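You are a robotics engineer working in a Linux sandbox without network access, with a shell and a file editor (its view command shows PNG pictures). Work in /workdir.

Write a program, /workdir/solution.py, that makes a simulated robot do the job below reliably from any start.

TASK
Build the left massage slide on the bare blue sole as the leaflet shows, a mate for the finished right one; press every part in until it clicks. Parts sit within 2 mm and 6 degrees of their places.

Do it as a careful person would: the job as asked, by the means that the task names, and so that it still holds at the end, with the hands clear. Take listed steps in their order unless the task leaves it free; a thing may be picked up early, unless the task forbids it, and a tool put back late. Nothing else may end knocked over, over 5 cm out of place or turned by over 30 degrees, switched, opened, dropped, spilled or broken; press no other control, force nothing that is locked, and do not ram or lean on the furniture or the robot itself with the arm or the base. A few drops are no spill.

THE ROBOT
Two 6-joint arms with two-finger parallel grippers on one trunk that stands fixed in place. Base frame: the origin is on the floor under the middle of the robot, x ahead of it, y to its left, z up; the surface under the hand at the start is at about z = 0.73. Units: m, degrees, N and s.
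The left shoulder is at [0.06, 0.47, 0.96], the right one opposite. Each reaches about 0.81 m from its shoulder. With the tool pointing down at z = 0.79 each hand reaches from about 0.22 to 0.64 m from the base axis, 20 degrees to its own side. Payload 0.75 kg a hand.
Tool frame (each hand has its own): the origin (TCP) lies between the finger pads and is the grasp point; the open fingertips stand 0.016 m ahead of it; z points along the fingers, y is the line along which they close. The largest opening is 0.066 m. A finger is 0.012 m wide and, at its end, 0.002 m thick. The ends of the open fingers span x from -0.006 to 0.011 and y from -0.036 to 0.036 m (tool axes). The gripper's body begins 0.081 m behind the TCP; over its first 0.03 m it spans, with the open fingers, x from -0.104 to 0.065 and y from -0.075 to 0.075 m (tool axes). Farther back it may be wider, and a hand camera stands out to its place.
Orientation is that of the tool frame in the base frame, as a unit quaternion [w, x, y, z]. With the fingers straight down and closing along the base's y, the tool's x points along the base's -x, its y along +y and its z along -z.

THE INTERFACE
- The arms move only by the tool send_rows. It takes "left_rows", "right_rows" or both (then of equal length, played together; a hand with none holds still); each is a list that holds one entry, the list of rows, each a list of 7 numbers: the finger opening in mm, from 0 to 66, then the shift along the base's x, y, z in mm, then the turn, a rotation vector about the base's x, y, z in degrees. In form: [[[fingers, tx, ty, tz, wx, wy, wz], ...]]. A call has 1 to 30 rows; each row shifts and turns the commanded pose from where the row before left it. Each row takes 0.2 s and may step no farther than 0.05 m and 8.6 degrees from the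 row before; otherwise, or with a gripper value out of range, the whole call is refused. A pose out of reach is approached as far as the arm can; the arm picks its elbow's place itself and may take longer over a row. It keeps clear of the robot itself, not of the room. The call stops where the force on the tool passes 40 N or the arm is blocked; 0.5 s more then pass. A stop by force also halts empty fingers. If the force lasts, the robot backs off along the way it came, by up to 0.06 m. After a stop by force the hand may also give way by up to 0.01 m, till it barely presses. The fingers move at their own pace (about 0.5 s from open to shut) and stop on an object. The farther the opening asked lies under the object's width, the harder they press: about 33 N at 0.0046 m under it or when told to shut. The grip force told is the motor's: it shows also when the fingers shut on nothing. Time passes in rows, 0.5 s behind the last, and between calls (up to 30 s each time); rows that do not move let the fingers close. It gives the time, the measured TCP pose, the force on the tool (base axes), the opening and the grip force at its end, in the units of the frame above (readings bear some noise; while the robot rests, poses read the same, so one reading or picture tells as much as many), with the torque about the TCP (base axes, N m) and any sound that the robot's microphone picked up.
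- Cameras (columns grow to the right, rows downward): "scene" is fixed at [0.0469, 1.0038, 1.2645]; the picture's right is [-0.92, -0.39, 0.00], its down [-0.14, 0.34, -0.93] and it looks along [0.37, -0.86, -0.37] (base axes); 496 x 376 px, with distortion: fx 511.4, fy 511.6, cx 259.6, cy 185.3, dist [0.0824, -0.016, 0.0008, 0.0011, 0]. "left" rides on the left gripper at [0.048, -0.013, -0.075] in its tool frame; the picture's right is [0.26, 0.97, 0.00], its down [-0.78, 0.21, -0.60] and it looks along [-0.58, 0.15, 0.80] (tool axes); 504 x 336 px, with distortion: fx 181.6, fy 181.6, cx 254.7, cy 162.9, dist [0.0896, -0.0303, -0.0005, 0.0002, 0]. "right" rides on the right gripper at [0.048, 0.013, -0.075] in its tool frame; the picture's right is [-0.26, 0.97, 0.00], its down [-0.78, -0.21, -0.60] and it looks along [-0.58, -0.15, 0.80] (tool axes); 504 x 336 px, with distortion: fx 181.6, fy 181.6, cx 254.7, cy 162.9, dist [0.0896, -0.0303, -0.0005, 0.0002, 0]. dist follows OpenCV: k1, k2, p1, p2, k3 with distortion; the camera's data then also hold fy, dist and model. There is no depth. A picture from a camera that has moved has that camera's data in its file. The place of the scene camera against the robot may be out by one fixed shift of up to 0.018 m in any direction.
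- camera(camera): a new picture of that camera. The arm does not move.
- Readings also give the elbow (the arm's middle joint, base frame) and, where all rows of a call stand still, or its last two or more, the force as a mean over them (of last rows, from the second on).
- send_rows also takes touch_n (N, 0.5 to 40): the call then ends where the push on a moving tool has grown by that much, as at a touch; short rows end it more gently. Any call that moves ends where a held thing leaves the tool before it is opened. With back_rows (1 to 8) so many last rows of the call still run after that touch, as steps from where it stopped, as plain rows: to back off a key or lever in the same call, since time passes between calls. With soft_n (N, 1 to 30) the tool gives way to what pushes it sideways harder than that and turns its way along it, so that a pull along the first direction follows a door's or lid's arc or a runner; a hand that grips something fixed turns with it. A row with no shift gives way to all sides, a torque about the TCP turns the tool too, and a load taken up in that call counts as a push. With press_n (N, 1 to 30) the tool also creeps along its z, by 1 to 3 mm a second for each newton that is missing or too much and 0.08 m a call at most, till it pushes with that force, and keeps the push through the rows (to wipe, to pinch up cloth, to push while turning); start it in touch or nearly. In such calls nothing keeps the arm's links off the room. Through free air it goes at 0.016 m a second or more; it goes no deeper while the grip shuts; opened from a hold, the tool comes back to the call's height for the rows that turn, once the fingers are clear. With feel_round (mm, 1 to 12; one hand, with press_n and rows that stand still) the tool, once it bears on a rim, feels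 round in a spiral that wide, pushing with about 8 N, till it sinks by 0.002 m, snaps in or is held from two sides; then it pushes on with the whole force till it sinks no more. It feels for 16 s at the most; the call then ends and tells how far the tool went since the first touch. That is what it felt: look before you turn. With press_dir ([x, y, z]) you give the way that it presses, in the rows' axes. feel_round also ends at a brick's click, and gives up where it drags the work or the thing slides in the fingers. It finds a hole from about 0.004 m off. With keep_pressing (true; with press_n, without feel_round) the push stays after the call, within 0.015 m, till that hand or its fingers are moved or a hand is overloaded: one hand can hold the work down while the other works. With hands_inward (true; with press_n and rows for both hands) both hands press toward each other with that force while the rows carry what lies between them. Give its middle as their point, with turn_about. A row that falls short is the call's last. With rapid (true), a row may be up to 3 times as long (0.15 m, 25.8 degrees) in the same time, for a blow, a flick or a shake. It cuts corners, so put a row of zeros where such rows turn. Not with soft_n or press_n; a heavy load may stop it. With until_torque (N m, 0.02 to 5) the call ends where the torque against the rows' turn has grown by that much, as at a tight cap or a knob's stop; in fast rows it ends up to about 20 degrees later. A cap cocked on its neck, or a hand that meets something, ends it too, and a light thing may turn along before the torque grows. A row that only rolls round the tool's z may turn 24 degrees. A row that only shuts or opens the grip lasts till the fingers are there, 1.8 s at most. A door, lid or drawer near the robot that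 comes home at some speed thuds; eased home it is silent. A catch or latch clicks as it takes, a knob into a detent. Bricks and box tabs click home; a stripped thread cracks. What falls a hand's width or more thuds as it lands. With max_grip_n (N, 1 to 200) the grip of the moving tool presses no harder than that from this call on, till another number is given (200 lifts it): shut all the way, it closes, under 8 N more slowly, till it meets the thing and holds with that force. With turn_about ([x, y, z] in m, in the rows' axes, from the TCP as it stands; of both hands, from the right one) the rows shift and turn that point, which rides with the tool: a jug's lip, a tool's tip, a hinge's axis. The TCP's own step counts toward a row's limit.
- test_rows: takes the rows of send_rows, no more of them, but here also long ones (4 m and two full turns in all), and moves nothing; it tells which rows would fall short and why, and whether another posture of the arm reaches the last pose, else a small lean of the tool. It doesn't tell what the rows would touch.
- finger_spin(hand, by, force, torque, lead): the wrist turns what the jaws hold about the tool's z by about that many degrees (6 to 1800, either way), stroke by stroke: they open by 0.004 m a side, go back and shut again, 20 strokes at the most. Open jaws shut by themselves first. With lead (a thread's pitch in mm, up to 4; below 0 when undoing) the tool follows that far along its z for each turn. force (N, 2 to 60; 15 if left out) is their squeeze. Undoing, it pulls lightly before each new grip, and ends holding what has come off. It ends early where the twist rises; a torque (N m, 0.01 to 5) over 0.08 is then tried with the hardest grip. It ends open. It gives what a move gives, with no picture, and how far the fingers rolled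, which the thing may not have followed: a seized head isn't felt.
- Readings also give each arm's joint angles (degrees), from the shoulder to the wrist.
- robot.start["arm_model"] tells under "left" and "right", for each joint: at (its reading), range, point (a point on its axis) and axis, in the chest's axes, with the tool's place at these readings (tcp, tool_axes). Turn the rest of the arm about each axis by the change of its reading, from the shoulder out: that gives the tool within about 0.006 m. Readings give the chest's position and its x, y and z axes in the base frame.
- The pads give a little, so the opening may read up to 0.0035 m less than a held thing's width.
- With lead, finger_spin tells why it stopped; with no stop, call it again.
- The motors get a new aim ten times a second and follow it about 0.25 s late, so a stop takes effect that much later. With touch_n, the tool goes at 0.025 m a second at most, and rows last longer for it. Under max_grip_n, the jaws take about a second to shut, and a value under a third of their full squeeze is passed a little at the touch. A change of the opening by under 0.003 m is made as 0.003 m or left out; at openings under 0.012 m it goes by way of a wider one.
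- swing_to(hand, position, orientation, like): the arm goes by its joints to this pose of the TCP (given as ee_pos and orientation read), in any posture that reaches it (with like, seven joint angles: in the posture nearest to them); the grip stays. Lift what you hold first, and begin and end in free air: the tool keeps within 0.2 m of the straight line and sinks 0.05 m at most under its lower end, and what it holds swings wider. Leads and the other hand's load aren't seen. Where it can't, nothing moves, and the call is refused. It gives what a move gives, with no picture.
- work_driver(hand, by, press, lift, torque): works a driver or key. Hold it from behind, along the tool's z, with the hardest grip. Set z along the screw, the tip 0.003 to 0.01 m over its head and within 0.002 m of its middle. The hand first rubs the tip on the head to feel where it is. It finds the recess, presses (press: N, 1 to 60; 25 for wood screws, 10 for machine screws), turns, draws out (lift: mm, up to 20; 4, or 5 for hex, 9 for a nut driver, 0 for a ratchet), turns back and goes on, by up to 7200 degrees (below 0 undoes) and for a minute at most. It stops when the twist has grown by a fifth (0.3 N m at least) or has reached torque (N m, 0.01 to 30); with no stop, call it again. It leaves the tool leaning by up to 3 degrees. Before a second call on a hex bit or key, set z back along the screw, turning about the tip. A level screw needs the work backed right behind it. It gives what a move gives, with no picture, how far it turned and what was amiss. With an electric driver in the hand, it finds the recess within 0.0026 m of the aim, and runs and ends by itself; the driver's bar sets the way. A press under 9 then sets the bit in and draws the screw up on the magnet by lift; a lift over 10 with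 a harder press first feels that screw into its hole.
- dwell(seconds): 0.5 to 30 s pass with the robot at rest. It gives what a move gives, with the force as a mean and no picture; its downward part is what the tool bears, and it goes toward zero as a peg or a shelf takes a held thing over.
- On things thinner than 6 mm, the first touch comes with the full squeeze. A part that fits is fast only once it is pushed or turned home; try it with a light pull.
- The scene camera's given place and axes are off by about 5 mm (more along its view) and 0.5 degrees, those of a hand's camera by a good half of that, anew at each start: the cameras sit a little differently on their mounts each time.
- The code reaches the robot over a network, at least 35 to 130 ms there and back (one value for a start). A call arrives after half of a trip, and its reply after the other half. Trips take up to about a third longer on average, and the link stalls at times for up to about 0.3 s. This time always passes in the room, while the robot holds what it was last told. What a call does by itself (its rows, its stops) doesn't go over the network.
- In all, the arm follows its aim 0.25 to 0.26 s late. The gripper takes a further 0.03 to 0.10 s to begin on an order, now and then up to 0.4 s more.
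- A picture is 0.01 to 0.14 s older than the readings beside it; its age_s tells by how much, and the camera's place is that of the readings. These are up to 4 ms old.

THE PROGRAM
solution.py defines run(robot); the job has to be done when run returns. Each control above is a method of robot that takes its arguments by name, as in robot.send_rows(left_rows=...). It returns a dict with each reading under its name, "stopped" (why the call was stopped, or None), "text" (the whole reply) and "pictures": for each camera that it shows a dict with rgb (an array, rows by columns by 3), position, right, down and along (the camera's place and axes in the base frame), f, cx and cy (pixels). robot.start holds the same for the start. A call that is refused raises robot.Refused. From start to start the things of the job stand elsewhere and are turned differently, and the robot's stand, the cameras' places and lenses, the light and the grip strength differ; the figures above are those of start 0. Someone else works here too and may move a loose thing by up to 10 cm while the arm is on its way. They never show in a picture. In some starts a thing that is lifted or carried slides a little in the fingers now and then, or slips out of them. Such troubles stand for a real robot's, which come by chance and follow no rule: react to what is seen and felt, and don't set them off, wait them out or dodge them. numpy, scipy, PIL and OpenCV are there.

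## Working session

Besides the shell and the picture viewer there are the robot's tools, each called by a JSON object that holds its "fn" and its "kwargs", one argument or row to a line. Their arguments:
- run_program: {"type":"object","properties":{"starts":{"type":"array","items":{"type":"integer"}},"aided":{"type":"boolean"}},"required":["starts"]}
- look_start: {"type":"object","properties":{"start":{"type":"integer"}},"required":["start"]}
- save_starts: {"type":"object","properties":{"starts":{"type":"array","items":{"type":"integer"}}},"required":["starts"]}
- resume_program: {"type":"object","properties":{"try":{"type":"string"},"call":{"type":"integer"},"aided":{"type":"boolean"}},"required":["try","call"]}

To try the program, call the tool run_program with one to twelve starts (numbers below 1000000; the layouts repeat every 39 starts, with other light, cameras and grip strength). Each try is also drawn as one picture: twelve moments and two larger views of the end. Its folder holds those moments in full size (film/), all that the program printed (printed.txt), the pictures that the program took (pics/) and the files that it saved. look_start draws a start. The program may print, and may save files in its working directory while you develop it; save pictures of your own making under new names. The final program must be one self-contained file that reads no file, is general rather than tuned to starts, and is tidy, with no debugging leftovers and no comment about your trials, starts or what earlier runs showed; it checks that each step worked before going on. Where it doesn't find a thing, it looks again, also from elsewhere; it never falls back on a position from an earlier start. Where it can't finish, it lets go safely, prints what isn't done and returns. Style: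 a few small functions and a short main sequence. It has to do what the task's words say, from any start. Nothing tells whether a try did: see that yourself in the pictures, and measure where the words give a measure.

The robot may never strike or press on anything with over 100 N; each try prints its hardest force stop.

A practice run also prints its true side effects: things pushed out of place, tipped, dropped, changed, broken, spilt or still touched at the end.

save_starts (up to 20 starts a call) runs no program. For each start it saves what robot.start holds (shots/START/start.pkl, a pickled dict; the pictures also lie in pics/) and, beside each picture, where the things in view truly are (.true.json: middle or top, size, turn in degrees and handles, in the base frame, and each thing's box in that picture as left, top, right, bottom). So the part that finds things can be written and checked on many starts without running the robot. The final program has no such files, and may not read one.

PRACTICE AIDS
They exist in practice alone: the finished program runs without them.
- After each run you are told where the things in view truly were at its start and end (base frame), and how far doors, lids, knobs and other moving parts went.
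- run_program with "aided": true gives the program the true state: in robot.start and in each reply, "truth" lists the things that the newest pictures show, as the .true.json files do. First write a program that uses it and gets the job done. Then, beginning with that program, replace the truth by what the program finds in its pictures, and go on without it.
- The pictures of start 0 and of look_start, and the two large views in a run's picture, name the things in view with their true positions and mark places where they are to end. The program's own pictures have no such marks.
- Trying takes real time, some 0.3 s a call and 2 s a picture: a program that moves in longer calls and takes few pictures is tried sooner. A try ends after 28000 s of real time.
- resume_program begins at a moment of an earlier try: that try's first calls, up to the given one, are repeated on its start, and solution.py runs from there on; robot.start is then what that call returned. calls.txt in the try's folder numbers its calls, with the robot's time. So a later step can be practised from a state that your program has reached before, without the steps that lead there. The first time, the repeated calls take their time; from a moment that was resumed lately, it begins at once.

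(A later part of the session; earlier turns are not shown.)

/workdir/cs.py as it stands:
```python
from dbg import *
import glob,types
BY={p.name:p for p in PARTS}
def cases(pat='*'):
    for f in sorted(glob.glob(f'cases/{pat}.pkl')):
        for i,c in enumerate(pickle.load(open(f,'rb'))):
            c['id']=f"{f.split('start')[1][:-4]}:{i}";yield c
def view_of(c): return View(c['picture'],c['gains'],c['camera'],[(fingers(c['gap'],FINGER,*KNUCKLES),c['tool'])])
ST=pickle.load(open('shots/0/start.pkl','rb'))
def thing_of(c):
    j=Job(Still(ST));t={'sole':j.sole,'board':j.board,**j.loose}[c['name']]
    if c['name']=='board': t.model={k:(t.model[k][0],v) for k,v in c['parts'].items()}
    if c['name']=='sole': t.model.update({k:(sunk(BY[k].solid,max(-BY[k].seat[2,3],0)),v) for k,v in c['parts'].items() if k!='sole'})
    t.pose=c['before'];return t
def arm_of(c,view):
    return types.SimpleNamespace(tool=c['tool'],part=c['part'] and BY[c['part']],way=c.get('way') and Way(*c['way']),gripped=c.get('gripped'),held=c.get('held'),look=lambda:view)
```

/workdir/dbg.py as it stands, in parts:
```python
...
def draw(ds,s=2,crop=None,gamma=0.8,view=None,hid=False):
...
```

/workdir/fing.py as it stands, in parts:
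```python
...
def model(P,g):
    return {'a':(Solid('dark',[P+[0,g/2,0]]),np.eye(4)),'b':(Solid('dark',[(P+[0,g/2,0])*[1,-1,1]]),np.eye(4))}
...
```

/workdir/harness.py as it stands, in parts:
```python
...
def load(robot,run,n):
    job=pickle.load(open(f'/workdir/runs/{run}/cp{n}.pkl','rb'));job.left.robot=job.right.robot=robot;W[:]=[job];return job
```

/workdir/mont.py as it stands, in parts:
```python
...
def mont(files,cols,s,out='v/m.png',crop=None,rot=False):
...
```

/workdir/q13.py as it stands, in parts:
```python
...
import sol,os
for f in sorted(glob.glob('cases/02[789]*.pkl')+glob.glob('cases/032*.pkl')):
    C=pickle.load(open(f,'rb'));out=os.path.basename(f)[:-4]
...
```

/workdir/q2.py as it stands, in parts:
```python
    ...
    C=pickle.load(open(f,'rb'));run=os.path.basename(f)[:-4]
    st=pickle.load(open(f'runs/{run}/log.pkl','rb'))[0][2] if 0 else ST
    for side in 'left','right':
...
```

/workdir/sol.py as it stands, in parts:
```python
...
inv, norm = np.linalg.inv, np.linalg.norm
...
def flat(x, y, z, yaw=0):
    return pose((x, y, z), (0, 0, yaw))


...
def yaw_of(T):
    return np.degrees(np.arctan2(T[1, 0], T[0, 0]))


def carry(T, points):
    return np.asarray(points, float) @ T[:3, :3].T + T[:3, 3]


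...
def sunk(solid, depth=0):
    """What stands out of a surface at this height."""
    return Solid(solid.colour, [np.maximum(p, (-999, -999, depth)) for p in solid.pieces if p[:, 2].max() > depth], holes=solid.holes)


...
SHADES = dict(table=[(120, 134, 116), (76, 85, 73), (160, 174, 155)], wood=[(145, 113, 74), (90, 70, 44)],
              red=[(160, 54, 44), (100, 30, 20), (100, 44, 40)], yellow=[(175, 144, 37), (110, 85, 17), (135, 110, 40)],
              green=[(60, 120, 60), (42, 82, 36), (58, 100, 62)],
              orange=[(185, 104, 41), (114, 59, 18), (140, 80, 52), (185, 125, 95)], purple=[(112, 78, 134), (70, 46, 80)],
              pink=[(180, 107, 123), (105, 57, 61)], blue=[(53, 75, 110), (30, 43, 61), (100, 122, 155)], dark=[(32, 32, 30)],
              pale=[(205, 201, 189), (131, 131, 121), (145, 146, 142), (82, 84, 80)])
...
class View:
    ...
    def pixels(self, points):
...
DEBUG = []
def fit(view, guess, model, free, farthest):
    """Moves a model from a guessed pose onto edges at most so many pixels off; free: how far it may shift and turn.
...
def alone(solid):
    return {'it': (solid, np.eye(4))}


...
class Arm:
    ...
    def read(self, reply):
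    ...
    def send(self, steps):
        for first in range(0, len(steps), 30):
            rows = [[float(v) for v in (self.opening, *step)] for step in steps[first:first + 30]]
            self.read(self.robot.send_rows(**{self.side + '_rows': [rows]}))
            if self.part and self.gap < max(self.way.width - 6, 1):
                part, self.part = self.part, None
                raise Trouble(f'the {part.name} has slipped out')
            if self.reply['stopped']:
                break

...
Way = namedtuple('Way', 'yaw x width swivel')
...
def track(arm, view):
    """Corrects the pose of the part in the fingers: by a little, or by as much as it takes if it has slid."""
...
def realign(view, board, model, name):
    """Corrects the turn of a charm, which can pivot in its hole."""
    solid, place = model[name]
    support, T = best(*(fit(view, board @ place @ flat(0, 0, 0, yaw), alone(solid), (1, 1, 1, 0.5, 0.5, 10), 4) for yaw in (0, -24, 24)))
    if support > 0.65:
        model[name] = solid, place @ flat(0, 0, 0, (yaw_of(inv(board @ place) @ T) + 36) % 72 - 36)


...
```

{"fn": "run_program", "kwargs": {
  "starts": [145,148,81,97,163,169],
  "aided": true
}}

```text
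start 145: the program ran to its end; ended at 378 s after 226 calls; force stops 0; side effects: none; picture: runs/034_start145/film.png
truly, at the start (base frame, m): bare blue sole middle [0.52, -0.137, 0.74], turned -180.0 degrees; heel cushion middle [0.63, -0.338, 0.74], turned 163.0 degrees; arch pad middle [0.563, 0.253, 0.743], turned -154.0 degrees; toe ridge middle [0.602, 0.138, 0.742], turned -154.0 degrees; red massage stud middle [0.42, 0.206, 0.743], turned -154.0 degrees; yellow massage stud middle [0.465, 0.228, 0.743], turned -154.0 degrees; red massage stud middle [0.441, 0.161, 0.743], turned -154.0 degrees; yellow massage stud middle [0.486, 0.183, 0.743], turned -154.0 degrees; green massage stud middle [0.51, 0.249, 0.743], turned -154.0 degrees; yellow massage stud middle [0.508, 0.138, 0.743], turned -154.0 degrees; green massage stud middle [0.531, 0.204, 0.743], turned -154.0 degrees; red massage stud middle [0.463, 0.116, 0.743], turned -154.0 degrees; green massage stud middle [0.553, 0.159, 0.743], turned -154.0 degrees; low slide strap middle [0.497, -0.344, 0.756], turned -160.0 degrees; tall slide strap middle [0.444, -0.45, 0.764], turned -155.0 degrees; flower charm middle [0.484, 0.071, 0.742], turned -154.0 degrees
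truly, at the end (base frame, m): bare blue sole middle [0.417, -0.055, 0.74], turned 90.0 degrees; heel cushion middle [0.63, -0.338, 0.74], turned 163.0 degrees; arch pad middle [0.563, 0.254, 0.743], turned -155.0 degrees; toe ridge middle [0.6, 0.139, 0.742], turned -155.0 degrees; red massage stud middle [0.419, 0.209, 0.743], turned -155.0 degrees; yellow massage stud middle [0.464, 0.23, 0.743], turned -155.0 degrees; red massage stud middle [0.44, 0.164, 0.743], turned -155.0 degrees; yellow massage stud middle [0.485, 0.185, 0.743], turned -155.0 degrees; green massage stud middle [0.509, 0.251, 0.743], turned -155.0 degrees; yellow massage stud middle [0.506, 0.139, 0.743], turned -155.0 degrees; green massage stud middle [0.53, 0.206, 0.743], turned -155.0 degrees; red massage stud middle [0.461, 0.118, 0.743], turned -155.0 degrees; green massage stud middle [0.551, 0.16, 0.743], turned -155.0 degrees; low slide strap middle [0.357, -0.055, 0.767], turned 90.0 degrees; tall slide strap middle [0.403, -0.055, 0.774], turned 90.0 degrees; flower charm middle [0.357, -0.054, 0.794], turned 89.0 degrees
done 4 slid 0 real 509

start 148: the program ran to its end; ended at 393 s after 228 calls; force stops 0; side effects: none; picture: runs/034_start148/film.png
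truly, at the start (base frame, m): bare blue sole middle [0.492, -0.146, 0.74], turned -179.0 degrees; heel cushion middle [0.598, -0.318, 0.74], turned 151.0 degrees; arch pad middle [0.571, 0.254, 0.743], turned -162.0 degrees; toe ridge middle [0.593, 0.135, 0.742], turned -162.0 degrees; red massage stud middle [0.422, 0.227, 0.743], turned -162.0 degrees; yellow massage stud middle [0.469, 0.242, 0.743], turned -162.0 degrees; red massage stud middle [0.437, 0.179, 0.743], turned -162.0 degrees; yellow massage stud middle [0.485, 0.195, 0.743], turned -162.0 degrees; green massage stud middle [0.517, 0.258, 0.743], turned -162.0 degrees; yellow massage stud middle [0.5, 0.147, 0.743], turned -162.0 degrees; green massage stud middle [0.532, 0.21, 0.743], turned -162.0 degrees; red massage stud middle [0.452, 0.132, 0.743], turned -162.0 degrees; green massage stud middle [0.547, 0.162, 0.743], turned -162.0 degrees; low slide strap middle [0.434, -0.342, 0.756], turned -166.0 degrees; tall slide strap middle [0.505, -0.46, 0.764], turned 170.0 degrees; flower charm middle [0.467, 0.084, 0.742], turned -162.0 degrees
truly, at the end (base frame, m): bare blue sole middle [0.414, -0.047, 0.74], turned 89.0 degrees; heel cushion middle [0.598, -0.318, 0.74], turned 151.0 degrees; arch pad middle [0.571, 0.254, 0.743], turned -163.0 degrees; toe ridge middle [0.592, 0.135, 0.742], turned -163.0 degrees; red massage stud middle [0.422, 0.228, 0.743], turned -163.0 degrees; yellow massage stud middle [0.469, 0.243, 0.743], turned -163.0 degrees; red massage stud middle [0.437, 0.181, 0.743], turned -163.0 degrees; yellow massage stud middle [0.484, 0.196, 0.743], turned -163.0 degrees; green massage stud middle [0.517, 0.258, 0.743], turned -163.0 degrees; yellow massage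 stud middle [0.499, 0.148, 0.743], turned -163.0 degrees; green massage stud middle [0.532, 0.211, 0.743], turned -163.0 degrees; red massage stud middle [0.451, 0.133, 0.743], turned -163.0 degrees; green massage stud middle [0.547, 0.163, 0.743], turned -163.0 degrees; low slide strap middle [0.354, -0.046, 0.767], turned 89.0 degrees; tall slide strap middle [0.4, -0.047, 0.774], turned 88.0 degrees; flower charm middle [0.354, -0.045, 0.794], turned 89.0 degrees
done 4 slid 0 real 514

start 81: the program ran to its end; ended at 385 s after 234 calls; force stops 0; side effects: none; picture: runs/034_start81/film.png
truly, at the start (base frame, m): bare blue sole middle [0.478, -0.136, 0.74], turned 176.0 degrees; heel cushion middle [0.57, -0.352, 0.74], turned -166.0 degrees; arch pad middle [0.602, 0.252, 0.743], turned -175.0 degrees; toe ridge middle [0.598, 0.131, 0.742], turned -175.0 degrees; red massage stud middle [0.451, 0.258, 0.743], turned -175.0 degrees; yellow massage stud middle [0.501, 0.263, 0.743], turned -175.0 degrees; red massage stud middle [0.456, 0.208, 0.743], turned -175.0 degrees; yellow massage stud middle [0.505, 0.213, 0.743], turned -175.0 degrees; green massage stud middle [0.551, 0.267, 0.743], turned -175.0 degrees; yellow massage stud middle [0.51, 0.163, 0.743], turned -175.0 degrees; green massage stud middle [0.555, 0.218, 0.743], turned -175.0 degrees; red massage stud middle [0.46, 0.159, 0.743], turned -175.0 degrees; green massage stud middle [0.56, 0.168, 0.743], turned -175.0 degrees; low slide strap middle [0.461, -0.342, 0.756], turned 167.0 degrees; tall slide strap middle [0.514, -0.455, 0.764], turned -160.0 degrees; flower charm middle [0.464, 0.109, 0.742], turned -175.0 degrees
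truly, at the end (base frame, m): bare blue sole middle [0.407, -0.041, 0.74], turned 90.0 degrees; heel cushion middle [0.57, -0.352, 0.74], turned -166.0 degrees; arch pad middle [0.602, 0.252, 0.743], turned -175.0 degrees; toe ridge middle [0.597, 0.131, 0.742], turned -175.0 degrees; red massage stud middle [0.451, 0.26, 0.743], turned -175.0 degrees; yellow massage stud middle [0.501, 0.264, 0.743], turned -175.0 degrees; red massage stud middle [0.455, 0.21, 0.743], turned -175.0 degrees; yellow massage stud middle [0.505, 0.214, 0.743], turned -175.0 degrees; green massage stud middle [0.55, 0.268, 0.743], turned -175.0 degrees; yellow massage stud middle [0.509, 0.164, 0.743], turned -175.0 degrees; green massage stud middle [0.555, 0.218, 0.743], turned -175.0 degrees; red massage stud middle [0.459, 0.16, 0.743], turned -175.0 degrees; green massage stud middle [0.559, 0.168, 0.743], turned -175.0 degrees; low slide strap middle [0.347, -0.041, 0.767], turned 90.0 degrees; tall slide strap middle [0.393, -0.041, 0.774], turned 90.0 degrees; flower charm middle [0.347, -0.04, 0.794], turned 91.0 degrees
done 4 slid 0 real 504

start 97: the program ran to its end; ended at 398 s after 234 calls; force stops 0; side effects: none; picture: runs/034_start97/film.png
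truly, at the start (base frame, m): bare blue sole middle [0.463, -0.123, 0.74], turned 173.0 degrees; heel cushion middle [0.657, -0.349, 0.74], turned 158.0 degrees; arch pad middle [0.634, 0.269, 0.743], turned -160.0 degrees; toe ridge middle [0.661, 0.151, 0.742], turned -160.0 degrees; red massage stud middle [0.486, 0.237, 0.743], turned -160.0 degrees; yellow massage stud middle [0.533, 0.254, 0.743], turned -160.0 degrees; red massage stud middle [0.503, 0.19, 0.743], turned -160.0 degrees; yellow massage stud middle [0.55, 0.207, 0.743], turned -160.0 degrees; green massage stud middle [0.58, 0.271, 0.743], turned -160.0 degrees; yellow massage stud middle [0.567, 0.16, 0.743], turned -160.0 degrees; green massage stud middle [0.597, 0.224, 0.743], turned -160.0 degrees; red massage stud middle [0.52, 0.143, 0.743], turned -160.0 degrees; green massage stud middle [0.614, 0.177, 0.743], turned -160.0 degrees; low slide strap middle [0.523, -0.335, 0.756], turned -177.0 degrees; tall slide strap middle [0.44, -0.39, 0.764], turned 180.0 degrees; flower charm middle [0.536, 0.096, 0.742], turned -160.0 degrees
truly, at the end (base frame, m): bare blue sole middle [0.418, -0.059, 0.74], turned 89.0 degrees; heel cushion middle [0.657, -0.349, 0.74], turned 158.0 degrees; arch pad middle [0.634, 0.27, 0.743], turned -161.0 degrees; toe ridge middle [0.659, 0.151, 0.742], turned -161.0 degrees; red massage stud middle [0.486, 0.241, 0.743], turned -161.0 degrees; yellow massage stud middle [0.533, 0.257, 0.743], turned -161.0 degrees; red massage stud middle [0.502, 0.193, 0.743], turned -161.0 degrees; yellow massage stud middle [0.55, 0.209, 0.743], turned -161.0 degrees; green massage stud middle [0.581, 0.273, 0.743], turned -161.0 degrees; yellow massage stud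 middle [0.566, 0.162, 0.743], turned -161.0 degrees; green massage stud middle [0.597, 0.225, 0.743], turned -161.0 degrees; red massage stud middle [0.518, 0.146, 0.743], turned -161.0 degrees; green massage stud middle [0.613, 0.178, 0.743], turned -161.0 degrees; low slide strap middle [0.358, -0.058, 0.767], turned 90.0 degrees; tall slide strap middle [0.404, -0.059, 0.774], turned 90.0 degrees; flower charm middle [0.358, -0.057, 0.794], turned 92.0 degrees
the board is not where it was: trying again
done 4 slid 0 real 525

start 163: the program ran to its end; ended at 369 s after 225 calls; force stops 0; side effects: none; picture: runs/034_start163/film.png
truly, at the start (base frame, m): bare blue sole middle [0.474, -0.086, 0.74], turned -154.0 degrees; heel cushion middle [0.623, -0.289, 0.74], turned -168.0 degrees; arch pad middle [0.587, 0.252, 0.743], turned 168.0 degrees; toe ridge middle [0.548, 0.138, 0.742], turned 168.0 degrees; red massage stud middle [0.444, 0.302, 0.743], turned 168.0 degrees; yellow massage stud middle [0.493, 0.292, 0.743], turned 168.0 degrees; red massage stud middle [0.434, 0.253, 0.743], turned 168.0 degrees; yellow massage stud middle [0.483, 0.243, 0.743], turned 168.0 degrees; green massage stud middle [0.542, 0.282, 0.743], turned 168.0 degrees; yellow massage stud middle [0.473, 0.194, 0.743], turned 168.0 degrees; green massage stud middle [0.532, 0.233, 0.743], turned 168.0 degrees; red massage stud middle [0.424, 0.204, 0.743], turned 168.0 degrees; green massage stud middle [0.522, 0.184, 0.743], turned 168.0 degrees; low slide strap middle [0.511, -0.292, 0.756], turned -152.0 degrees; tall slide strap middle [0.531, -0.428, 0.764], turned 157.0 degrees; flower charm middle [0.413, 0.155, 0.742], turned 168.0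 degrees
truly, at the end (base frame, m): bare blue sole middle [0.417, -0.052, 0.74], turned 91.0 degrees; heel cushion middle [0.623, -0.289, 0.74], turned -168.0 degrees; arch pad middle [0.587, 0.252, 0.743], turned 169.0 degrees; toe ridge middle [0.549, 0.138, 0.742], turned 169.0 degrees; red massage stud middle [0.444, 0.302, 0.743], turned 169.0 degrees; yellow massage stud middle [0.493, 0.292, 0.743], turned 169.0 degrees; red massage stud middle [0.434, 0.253, 0.743], turned 169.0 degrees; yellow massage stud middle [0.483, 0.243, 0.743], turned 169.0 degrees; green massage stud middle [0.542, 0.282, 0.743], turned 169.0 degrees; yellow massage stud middle [0.473, 0.194, 0.743], turned 169.0 degrees; green massage stud middle [0.532, 0.233, 0.743], turned 169.0 degrees; red massage stud middle [0.425, 0.204, 0.743], turned 169.0 degrees; green massage stud middle [0.522, 0.184, 0.743], turned 169.0 degrees; low slide strap middle [0.357, -0.053, 0.767], turned 91.0 degrees; tall slide strap middle [0.403, -0.052, 0.774], turned 90.0 degrees; flower charm middle [0.357, -0.052, 0.794], turned 90.0 degrees
done 4 slid 0 real 491

start 169: the program ran to its end; ended at 409 s after 229 calls; force stops 1, the hardest at 40 N; side effects: none; picture: runs/034_start169/film.png
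truly, at the start (base frame, m): bare blue sole middle [0.454, -0.13, 0.74], turned -177.0 degrees; heel cushion middle [0.695, -0.297, 0.74], turned -176.0 degrees; arch pad middle [0.532, 0.269, 0.743], turned -144.0 degrees; toe ridge middle [0.591, 0.164, 0.742], turned -144.0 degrees; red massage stud middle [0.399, 0.197, 0.743], turned -144.0 degrees; yellow massage stud middle [0.439, 0.226, 0.743], turned -144.0 degrees; red massage stud middle [0.428, 0.156, 0.743], turned -144.0 degrees; yellow massage stud middle [0.469, 0.186, 0.743], turned -144.0 degrees; green massage stud middle [0.48, 0.256, 0.743], turned -144.0 degrees; yellow massage stud middle [0.498, 0.146, 0.743], turned -144.0 degrees; green massage stud middle [0.509, 0.216, 0.743], turned -144.0 degrees; red massage stud middle [0.458, 0.116, 0.743], turned -144.0 degrees; green massage stud middle [0.539, 0.175, 0.743], turned -144.0 degrees; low slide strap middle [0.53, -0.361, 0.756], turned -179.0 degrees; tall slide strap middle [0.589, -0.442, 0.764], turned 175.0 degrees; flower charm middle [0.487, 0.075, 0.742], turned -144.0 degrees
truly, at the end (base frame, m): bare blue sole middle [0.411, -0.067, 0.74], turned 89.0 degrees; heel cushion middle [0.695, -0.297, 0.74], turned -176.0 degrees; arch pad middle [0.532, 0.27, 0.743], turned -144.0 degrees; toe ridge middle [0.59, 0.164, 0.742], turned -144.0 degrees; red massage stud middle [0.398, 0.199, 0.743], turned -144.0 degrees; yellow massage stud middle [0.439, 0.228, 0.743], turned -144.0 degrees; red massage stud middle [0.427, 0.159, 0.743], turned -144.0 degrees; yellow massage stud middle [0.468, 0.188, 0.743], turned -144.0 degrees; green massage stud middle [0.48, 0.257, 0.743], turned -144.0 degrees; yellow massage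 stud middle [0.497, 0.147, 0.743], turned -144.0 degrees; green massage stud middle [0.509, 0.217, 0.743], turned -144.0 degrees; green massage stud middle [0.538, 0.176, 0.743], turned -144.0 degrees; low slide strap middle [0.351, -0.066, 0.767], turned 89.0 degrees; tall slide strap middle [0.397, -0.067, 0.774], turned 89.0 degrees; flower charm middle [0.351, -0.065, 0.794], turned 89.0 degrees; star charm middle [0.398, -0.066, 0.81], turned 62.0 degrees
the star does not click: trying again
done 3 slid 0 real 525
```

```bash
cd /workdir; for r in runs/034_*; do echo $r; for n in flower star; do sed -n "/mount $n/,/DONE $n/p" $r/log.txt | awk '/push 7/{f=1} f{print}' | grep -v "see sole\|follow err" | cut -c1-250 | tr '\n' ';' | sed 's/  */ /g'; echo; done; done
```

```text
runs/034_start145
 push 7: 1.1 0.6 1.0 F9 | 0: 2.1 1.1 2.8 F-1 | 0: 1.4 -0.2 1.4 F1 ; grip 31 gap 31.6 tcp 341.4 -50.8 814.0 F-0 ; turn flower 0.3; turn flower -1.3; nudge tcp 344.0 -45.7 822.7 F1 | tcp 344.8 -46.8 818.6 F2 ; push 8: tcp 345.0 -47.0 818.4 F6 | 14: tcp 344.8 -46.7 818.1 F13 | 20: tcp 344.8 -46.8 817.1 F18 heard: snap| 0: tcp 344.2 -45.7 817.3 F8 | 0: tcp 344.4 -46.9 819.5 F-1 ; turn flower -1.1;DONE flower;
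 push 7: 0.8 0.1 0.9 F5 | 0: 0.9 0.6 1.6 F1 ; grip 31 gap 30.5 tcp 389.4 -44.4 829.2 F1 ; turn star -3.4; turn star -1.6; nudge tcp 387.9 -41.4 832.8 F0 | tcp 388.7 -43.9 833.2 F1 | tcp 389.5 -45.0 836.8 F0 | tcp 389.5 -44.8 834.6 F-0 ; push 8: tcp 390.6 -46.1 834.6 F1 | 14: tcp 390.5 -46.0 832.0 F13 | 20: tcp 390.8 -46.6 831.6 F17 heard: snap| 0: tcp 391.0 -47.3 832.3 F4 | 0: tcp 393.5 -51.5 843.1 F-0 ; turn star 1.8;DONE star;
runs/034_start148
 push 7: -0.5 -0.2 1.7 F7 | 0: -0.6 0.2 2.2 F-0 | 0: -0.8 0.1 2.0 F1 ; grip 31 gap 31.0 tcp 362.4 -48.5 813.5 F1 ; turn flower 0.6; turn flower 0.7; push 8: tcp 363.5 -45.4 818.8 F6 | 14: tcp 363.2 -45.1 818.4 F13 | 20: tcp 362.8 -44.7 817.6 F21 heard: snap| 0: tcp 363.6 -45.9 817.9 F2 ; turn flower 0.4;DONE flower;
 push 7: -1.6 -0.3 1.0 F7 | 0: -2.0 -1.3 1.0 F3 ; grip 31 gap 31.3 tcp 404.7 -43.2 828.4 F2 ; turn star 11.8; turn star 6.9; nudge tcp 400.6 -39.8 835.6 F-1 | tcp 405.7 -44.9 838.0 F0 | tcp 405.4 -45.8 837.0 F1 | tcp 404.7 -46.4 837.0 F0 | tcp 404.9 -46.4 837.0 F1 | tcp 406.6 -48.4 840.4 F1 | tcp 404.7 -44.2 833.6 F4 | tcp 404.3 -45.2 834.4 F1 ; push 8: tcp 404.3 -45.3 833.3 F8 | 14: tcp 404.7 -45.8 833.4 F10 | 20: tcp 405.1 -45.8 832.2 F20 heard: snap| 0: tcp 404.4 -45.3 832.4 F6 | 0: tcp 405.4 -46.9 833.9 F-2 ; turn star 10.1;DONE star;
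runs/034_start163
 push 7: 0.7 0.1 1.6 F7 | 0: 0.4 0.0 1.8 F-0 ; grip 31 gap 31.4 tcp 364.5 -47.9 815.9 F0 ; turn flower 1.5; turn flower 1.2; nudge tcp 362.7 -39.4 818.6 F0 | tcp 362.4 -42.3 818.5 F4 ; push 8: tcp 362.6 -42.6 818.5 F5 | 14: tcp 363.0 -42.9 818.2 F9 | 20: tcp 362.8 -42.4 817.1 F22 heard: snap| 0: tcp 362.4 -42.4 817.3 F4 | 0: tcp 364.3 -45.2 819.8 F-1 ; turn flower 0.1;DONE flower;
 push 7: 0.9 0.3 1.1 F6 | 0: 0.3 -0.1 1.2 F3 ; grip 31 gap 31.4 tcp 411.6 -47.8 829.9 F2 ; turn star 1.6; turn star -0.2; nudge tcp 406.6 -37.0 840.0 F0 | tcp 407.5 -37.9 836.9 F-1 | tcp 409.0 -41.6 838.7 F-1 | tcp 410.6 -43.4 841.3 F1 | tcp 408.2 -38.3 833.8 F0 | tcp 409.2 -41.4 833.8 F5 ; push 8: tcp 410.8 -43.6 834.0 F2 | 14: tcp 411.2 -43.8 833.4 F11 | 20: tcp 411.7 -44.2 833.0 F18 | 26: tcp 411.8 -44.1 832.3 F24 heard: snap| 0: tcp 411.5 -44.3 832.7 F1 ; turn star 4.1;DONE star;
runs/034_start169
 push 7: -0.6 -0.6 0.8 F10 | 0: -0.0 -1.0 0.8 F3 | 0: 0.9 0.3 1.5 F-2 ; grip 31 gap 30.8 tcp 355.5 -53.6 814.1 F-2 ; turn flower 0.1; turn flower 0.6; nudge tcp 355.2 -48.4 829.6 F1 | tcp 355.1 -49.3 830.9 F1 | tcp 355.1 -50.7 829.7 F1 | tcp 354.4 -50.1 826.4 F1 | tcp 354.9 -50.3 825.3 F2 | tcp 354.4 -48.3 822.8 F1 | tcp 354.6 -51.1 821.4 F1 | tcp 354.8 -51.0 819.3 F2 ; push 8: tcp 354.8 -50.8 817.4 F9 | 14: tcp 355.0 -51.2 817.5 F8 | 20: tcp 354.6 -50.9 816.5 F21 heard: snap| 0: tcp 354.3 -50.7 816.6 F4 | 0: tcp 354.6 -51.3 816.8 F-2 ; turn flower 0.4;DONE flower;
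 push 7: 0.2 0.5 0.7 F6 | 0: -0.0 0.5 0.8 F3 ; grip 31 gap 31.5 tcp 400.4 -43.4 829.6 F0 ; turn star 4.3; turn star 0.3; nudge tcp 397.1 -42.0 827.7 F-2 | tcp 399.1 -46.5 829.6 F-0 | tcp 399.7 -47.2 829.0 F-1 ; push 8: tcp 398.2 -45.3 823.2 F1 | 14: tcp 398.6 -44.6 822.7 F14 | 20: tcp 398.9 -44.7 822.7 F17 | 26: tcp 399.0 -44.5 822.7 F26 ; STOPPED stopped in row 5 (left hand): the force on the tool passed its limit at 40 N (the readings are from after the stop); the commanded pose is now the measured one | tcp 398.9 -44.7 822.7 F38 stops so far: 1, the hardest at 40 N stopped in ro; push 31: tcp 398.9 -44.7 822.7 F38 stops so far: 1, the hardest at 40 N stopped in row 5 (left hand): the force on the tool passed its limit at 40 N (the readings are from after the stop); the commanded pose is now the measured one| 35: tcp 399.1;the star does not click: trying again;
runs/034_start81
 push 7: -0.4 -0.1 1.1 F7 | 0: -0.6 -0.4 1.2 F3 ; grip 31 gap 30.8 tcp 348.9 -42.4 813.9 F2 ; turn flower 1.5; turn flower -1.3; nudge tcp 350.2 -42.3 822.4 F3 | tcp 350.1 -41.7 820.5 F1 ; push 8: tcp 350.1 -41.1 818.2 F9 | 14: tcp 350.3 -41.2 818.2 F12 | 20: tcp 350.3 -41.3 817.3 F19 heard: snap| 0: tcp 349.5 -39.9 817.3 F8 | 0: tcp 349.6 -40.3 817.7 F-2 ; turn flower 2.0;DONE flower;
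 push 7: -1.0 -0.5 1.3 F7 | 0: -1.0 -0.5 1.3 F4 ; grip 31 gap 31.5 tcp 394.0 -37.0 829.2 F2 ; turn star -0.8; turn star -1.2; nudge tcp 392.7 -37.3 840.7 F-0 | tcp 393.5 -38.8 840.3 F-1 | tcp 394.1 -39.8 842.4 F-0 | tcp 396.5 -40.1 842.5 F0 | tcp 393.4 -38.4 836.2 F-1 | tcp 394.9 -41.9 840.9 F1 | tcp 394.5 -40.0 838.2 F1 | tcp 394.7 -40.3 837.4 F2 | tcp 395.4 -39.9 837.; push 8: tcp 396.1 -40.5 833.4 F6 | 14: tcp 396.2 -40.3 833.1 F11 | 20: tcp 396.0 -39.9 831.9 F21 heard: snap| 0: tcp 395.0 -39.1 832.6 F2 ; turn star 0.3;DONE star;
runs/034_start97
 push 7: -0.9 -0.3 1.8 F8 | 0: -1.0 -0.4 1.9 F2 ; grip 31 gap 31.5 tcp 359.1 -45.5 811.0 F-0 ; turn flower 2.4; turn flower 2.0; nudge tcp 362.5 -48.7 818.1 F1 ; push 8: tcp 363.8 -50.3 819.3 F1 | 14: tcp 363.0 -49.2 818.0 F15 | 20: tcp 363.0 -49.0 817.2 F19 heard: snap| 0: tcp 362.1 -48.1 817.1 F4 ; turn flower 2.1;DONE flower;
 push 7: -0.8 -0.4 0.8 F7 | 0: -0.9 -0.7 0.9 F2 ; grip 31 gap 31.5 tcp 403.4 -39.1 827.2 F1 ; turn star 9.8; turn star 9.3; nudge tcp 399.0 -36.6 824.7 F-1 | tcp 404.1 -43.7 832.5 F2 ; push 8: tcp 403.8 -43.4 832.4 F5 | 14: tcp 403.8 -43.8 831.3 F11 | 20: tcp 403.5 -43.4 830.3 F20 heard: snap| 0: tcp 403.1 -43.4 830.8 F4 ; turn star -16.6;DONE star;
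```

```bash
cd /workdir; cp sol_v6.py sol.py; cat > q16.py <<'EOF'
from cs import *
import sol,os,re
rows=[]
for f in sorted(glob.glob('cases/02[789]*.pkl')+glob.glob('cases/032*.pkl')):
    C=pickle.load(open(f,'rb'));run=os.path.basename(f)[:-4]
    last=max([i for i,c in enumerate(C) if c['part']=='star'] or [0])
    if not last: continue
    after=[c for c in C[last+1:] if c['kind']=='observe' and c['name']=='sole' and c['ok']]
    name='star';c=C[last];way=Way(*c['way']);errs=[];zs=[]
    for a in after[:3]:
        s,T=fit(view_of(a),a['after']@BY[name].seat,alone(sunk(BY[name].solid)),(1.5,1.5,1.5,.5,.5,10),4)
        if s>.75: errs.append(yaw_of(inv(a['after']@BY[name].seat)@T))
    sol.DEBUG.clear()
    H=c['held'];chord=carry(H@flat(0,0,0,way.yaw),[[way.x,0,8.1],[way.x,0,0]])
    tilt=np.degrees(np.arccos(abs(H[2,2])))
    t=(15.9-chord[0,2])/(chord[1,2]-chord[0,2]);end=chord[0]+t*(chord[1]-chord[0])
    txt=open(f'runs/{run}/log.txt').read();m=re.findall(r'(\S+) (\S+) (\S+) F(\d+) heard: snap',txt[txt.rindex('mount star'):])
    L=pickle.load(open(f'runs/{run}/log.pkl','rb'));ff=np.median([r['left_finger_force'] for n,k,r in L if n=='send_rows' and r['left_finger_force']>10]);del L
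    rows.append(f"{run:14s} x{way.x:4.1f} tilt {tilt:3.0f} top x{chord[0,0]:5.1f} end x{end[0]:5.1f} len {t*8.1:4.1f} gap {c['gap']:.1f} grip {ff:.0f}N snap {m[0] if m else ''} final {np.median(errs) if errs else np.nan:5.1f}")
    print(rows[-1],flush=True);del C,after
EOF
timeout 570 python q16.py
```

```text
027_start100   x-3.9 tilt  25 top x  0.2 end x  1.7 len  3.6 gap 22.4 grip 33N snap ('-1.6', '-0.3', '-2.0', '19') final  -0.4
027_start114   x 3.9 tilt  19 top x  1.5 end x  3.6 len  6.2 gap 22.4 grip 33N snap ('-0.6', '-0.3', '-0.4', '19') final  -0.0
027_start78    x-3.9 tilt  20 top x  2.6 end x  3.8 len  3.5 gap 22.3 grip 33N snap ('-0.0', '0.2', '-1.4', '20') final  -0.4
027_start81    x-3.9 tilt  20 top x  1.6 end x  3.5 len  5.7 gap 22.0 grip 33N snap ('0.1', '0.1', '1.1', '18') final  -7.4
027_start86    x 3.9 tilt  25 top x  0.3 end x  1.8 len  3.7 gap 22.4 grip 33N snap ('-0.3', '-0.1', '-0.8', '17') final  -1.4
027_start90    x 3.9 tilt  25 top x  0.8 end x  2.5 len  4.2 gap 22.4 grip 33N snap ('-0.9', '0.8', '-0.4', '18') final   0.1
027_start97    x 3.9 tilt  35 top x -0.7 end x  0.8 len  2.5 gap 22.2 grip 32N snap ('0.4', '-0.9', '-1.0', '20') final   3.2
027_start98    x 3.9 tilt  20 top x  3.2 end x  6.1 len  8.4 gap 22.1 grip 33N snap ('-0.6', '-0.5', '0.7', '14') final   0.0
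028_start123   x-3.9 tilt  25 top x  3.2 end x  5.1 len  4.3 gap 22.4 grip 33N snap ('0.6', '0.2', '-0.2', '20') final   0.3
028_start126   x-3.9 tilt  25 top x  1.9 end x  4.2 len  5.6 gap 22.3 grip 33N snap ('-0.3', '-0.3', '-0.4', '15') final  -0.2
028_start128   x-3.9 tilt  20 top x  3.2 end x  4.6 len  4.2 gap 22.5 grip 31N snap ('-1.8', '0.1', '-1.3', '20') final  -0.5
028_start132   x 3.9 tilt  19 top x  2.1 end x  4.1 len  6.2 gap 22.4 grip 33N snap ('-0.7', '0.2', '0.0', '20') final   0.6
028_start133   x-3.9 tilt  25 top x  2.4 end x  4.4 len  4.6 gap 22.4 grip 29N snap ('-0.8', '-0.1', '-0.3', '19') final   0.9
028_start134   x-3.9 tilt  15 top x  1.4 end x  3.0 len  6.4 gap 22.4 grip 33N snap ('-3.0', '-0.3', '-1.1', '19') final   0.1
028_start135   x-3.9 tilt  15 top x  3.0 end x  4.4 len  5.3 gap 22.5 grip 33N snap ('-1.1', '-0.6', '-0.3', '15') final   0.2
028_start138   x 3.9 tilt  20 top x  3.3 end x  4.8 len  4.3 gap 22.4 grip 31N snap ('0.5', '0.2', '-0.4', '22') final  -0.1
028_start141   x-3.9 tilt  20 top x  2.3 end x  4.1 len  5.1 gap 22.4 grip 33N snap ('-0.4', '-0.4', '-0.4', '21') final   0.6
028_start142   x 3.9 tilt  15 top x  1.7 end x  3.1 len  5.4 gap 22.1 grip 33N snap ('-1.3', '-0.1', '-1.1', '19') final   0.6
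028_start143   x 3.9 tilt  15 top x  3.0 end x  4.1 len  4.5 gap 22.4 grip 33N snap ('0.0', '-0.1', '-0.2', '15') final  -0.4
029_start140   x 3.9 tilt  20 top x  2.4 end x  4.4 len  5.6 gap 22.4 grip 33N snap ('-0.0', '-0.2', '-0.3', '15') final  -0.2
029_start145   x-3.9 tilt  25 top x  2.4 end x  4.3 len  4.4 gap 22.4 grip 30N snap ('0.4', '0.2', '-2.0', '18') final   3.5
029_start146   x 3.9 tilt  15 top x  3.9 end x  5.6 len  6.5 gap 22.4 grip 31N snap ('0.4', '0.6', '-0.8', '18') final   0.2
029_start148   x-3.9 tilt  26 top x  2.6 end x  4.6 len  4.4 gap 22.3 grip 33N snap ('-0.4', '0.5', '-1.4', '20') final   3.0
029_start150   x-3.9 tilt  20 top x  2.7 end x  5.0 len  6.7 gap 22.5 grip 31N snap ('-0.4', '0.5', '-0.7', '18') final   0.6
029_start151   x-3.9 tilt  15 top x  2.5 end x  4.3 len  7.1 gap 22.5 grip 33N snap ('-0.0', '-0.7', '0.3', '18') final   0.6
029_start152   x 3.9 tilt  15 top x  1.4 end x  3.1 len  6.7 gap 22.4 grip 33N snap ('-0.9', '-0.6', '-0.5', '15') final   0.1
029_start155   x-3.9 tilt  16 top x  3.4 end x  5.0 len  6.2 gap 22.4 grip 33N snap ('-0.7', '-1.1', '-0.9', '18') final   nan
029_start157   x 3.9 tilt  15 top x  3.1 end x  4.5 len  5.3 gap 22.3 grip 33N snap ('-0.4', '-0.3', '-0.2', '19') final  -0.2
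029_start158   x 3.9 tilt  16 top x  5.5 end x  7.3 len  6.6 gap 22.4 grip 33N snap ('0.1', '-0.2', '-1.0', '18') final  -0.5
029_start160   x 3.9 tilt  20 top x  4.9 end x  6.6 len  5.0 gap 22.5 grip 33N snap ('0.2', '0.8', '-1.2', '19') final   0.0
032_start134   x-3.9 tilt  16 top x  2.8 end x  4.3 len  5.7 gap 22.4 grip 33N snap ('-0.3', '0.1', '-1.4', '21') final   0.7
032_start150   x-3.9 tilt  20 top x  3.9 end x  5.6 len  5.1 gap 22.5 grip 31N snap ('-0.6', '-0.1', '-0.3', '18') final  -0.2
032_start155   x-3.9 tilt  16 top x  1.1 end x  2.8 len  5.9 gap 22.4 grip 33N snap ('-0.6', '0.3', '-0.6', '21') final   0.8
032_start161   x 3.9 tilt  15 top x  4.0 end x  5.0 len  4.1 gap 22.4 grip 33N snap ('-0.6', '-0.4', '-0.9', '14') final  -0.6
032_start162   x-3.9 tilt  21 top x  2.3 end x  4.2 len  5.2 gap 22.6 grip 33N snap ('-0.2', '0.4', '-0.9', '19') final  -0.5
032_start163   x 3.9 tilt  20 top x  2.1 end x  4.3 len  6.5 gap 22.4 grip 33N snap ('-0.4', '0.2', '0.2', '18') final   0.5
032_start164   x-3.9 tilt  25 top x  2.3 end x  4.8 len  6.2 gap 22.4 grip 33N snap ('0.1', '0.5', '-0.8', '16') final  -0.4
032_start165   x-3.9 tilt  24 top x  2.9 end x  4.9 len  4.7 gap 22.3 grip 33N snap ('-0.8', '-0.0', '-0.5', '18') final   0.2
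032_start166   x 3.9 tilt  19 top x  3.8 end x  5.6 len  5.3 gap 22.4 grip 33N snap ('-0.9', '-1.0', '-0.6', '18') final   0.5
032_start167   x-3.9 tilt  15 top x  2.6 end x  4.0 len  5.5 gap 22.4 grip 33N snap ('-0.7', '0.1', '-0.5', '18') final   0.2
032_start168   x 3.9 tilt  20 top x  1.4 end x  3.2 len  5.2 gap 22.4 grip 33N snap ('0.4', '0.7', '-1.0', '18') final   0.2
032_start169   x-3.9 tilt  24 top x  0.9 end x  3.1 len  5.1 gap 22.4 grip 28N snap ('-0.7', '0.1', '-1.0', '20') final  -1.2
```

```bash
cd /workdir; cat > q17.py <<'EOF'
from cs import *
import sol,os
base=list(SHADES['orange'])
ims=[]
for run in '027_start81','029_start145','029_start148','028_start133','027_start97','032_start169','027_start100','032_start164':
    C=[c for c in pickle.load(open(f'cases/{run}.pkl','rb')) if c['kind']=='observe' and c['ctx']=='star']
    i=[k for k,c in enumerate(C) if c['part']=='star'][0]
    for extra in [],[(225,190,172)],[(225,190,172),(245,220,205)]:
        SHADES['orange']=base+extra
        c=C[i-1];v=view_of(c);th=thing_of(c);sol.DEBUG.clear()
        realign(v,c['after'],th.model,'star');out=f"{run} {len(extra)} realign {max(np.sum(d['seen']&(abs(d['r'])<1))/(len(d['r'])+5) for d in sol.DEBUG):.2f} {yaw_of(th.model['star'][1]):5.1f} |"
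        g=g0=C[i]['gripped']
        for c in [c for c in C[i:] if c['part']=='star'][:4]:
            v=view_of(c);a=arm_of(c,v);a.gripped=g;sol.DEBUG.clear();track(a,v);slid=a.gripped is not g;g=a.gripped
            ss=[np.sum(d['seen']&(abs(d['r'])<1))/(len(d['r'])+5) for d in sol.DEBUG];k=int(np.argmax(ss)) if slid else 0
            out+=f" {ss[k]:.2f}{'S' if slid else ' '}{yaw_of(inv(g0)@a.held):5.1f}"
        print(out,flush=True)
        if run in('027_start81','029_start148','028_start133'):
            u,w=v.pixels(carry(a.tool@a.held,[[0,0,3]]))[0].astype(int)
            f=f'v/t{len(ims)}.png';cv2.imwrite(f,draw(sol.DEBUG[k],5,crop=(u-36,w-30,u+36,w+27)));ims.append(f)
mont(ims,3,1)
EOF
timeout 570 python q17.py
```

```text
027_start81 0 realign 0.91  -6.8 | 0.72  -3.1 0.72  -3.2 0.75  -3.2
027_start81 1 realign 0.91  -6.8 | 0.75  -3.1 0.90S -5.8 0.83  -6.2
027_start81 2 realign 0.91  -6.8 | 0.75  -3.1 0.90S -5.8 0.83  -6.3
029_start145 0 realign 0.89  -2.5 | 0.73   0.6 0.77   0.4 0.77   0.2
029_start145 1 realign 0.89  -2.5 | 0.90   0.8 0.90   0.4 0.92   0.3
029_start145 2 realign 0.89  -2.5 | 0.90   0.8 0.90   0.5 0.91   0.3
029_start148 0 realign 0.91  -1.4 | 0.57  -1.0 0.57  -0.8 0.47  -0.2
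029_start148 1 realign 0.91  -1.4 | 0.90  -0.8 0.92  -0.7 0.88  -0.8
029_start148 2 realign 0.91  -1.4 | 0.90  -0.8 0.93  -0.7 0.89  -0.7
028_start133 0 realign 0.91  -0.1 | 0.53  -1.0 0.56  -1.0 0.55  -1.2
028_start133 1 realign 0.91  -0.1 | 0.79  -1.0 0.87  -0.8 0.83  -0.7
028_start133 2 realign 0.91  -0.1 | 0.79  -1.0 0.87  -0.8 0.83  -0.7
027_start97 0 realign 0.81   4.4 | 0.80   2.5 0.79   2.2 0.80   2.3
027_start97 1 realign 0.81   4.4 | 0.80   2.5 0.78   2.2 0.83   2.5
027_start97 2 realign 0.81   4.4 | 0.80   2.5 0.78   2.2 0.82   2.4
032_start169 0 realign 0.92  -4.6 | 0.87  -0.3 0.75   0.1 0.77  -0.2 0.60   0.0
032_start169 1 realign 0.92  -4.6 | 0.90  -0.3 0.85   0.1 0.87  -0.1 0.77  -0.1
032_start169 2 realign 0.92  -4.6 | 0.90  -0.3 0.85   0.1 0.87  -0.1 0.77  -0.1
027_start100 0 realign 0.90  -1.3 | 0.80  -0.2 0.90  -0.1 0.87   0.1
027_start100 1 realign 0.90  -1.3 | 0.86  -0.3 0.90  -0.1 0.91  -0.1
027_start100 2 realign 0.90  -1.3 | 0.86  -0.3 0.90  -0.1 0.91  -0.1
032_start164 0 realign 0.93  -0.1 | 0.81   0.3 0.73   0.5 0.71  -0.1 0.65   0.2
032_start164 1 realign 0.93  -0.1 | 0.89   0.2 0.81   0.5 0.79   0.0 0.75   0.3
032_start164 2 realign 0.93  -0.1 | 0.89   0.2 0.81   0.6 0.79   0.0 0.75   0.3
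```

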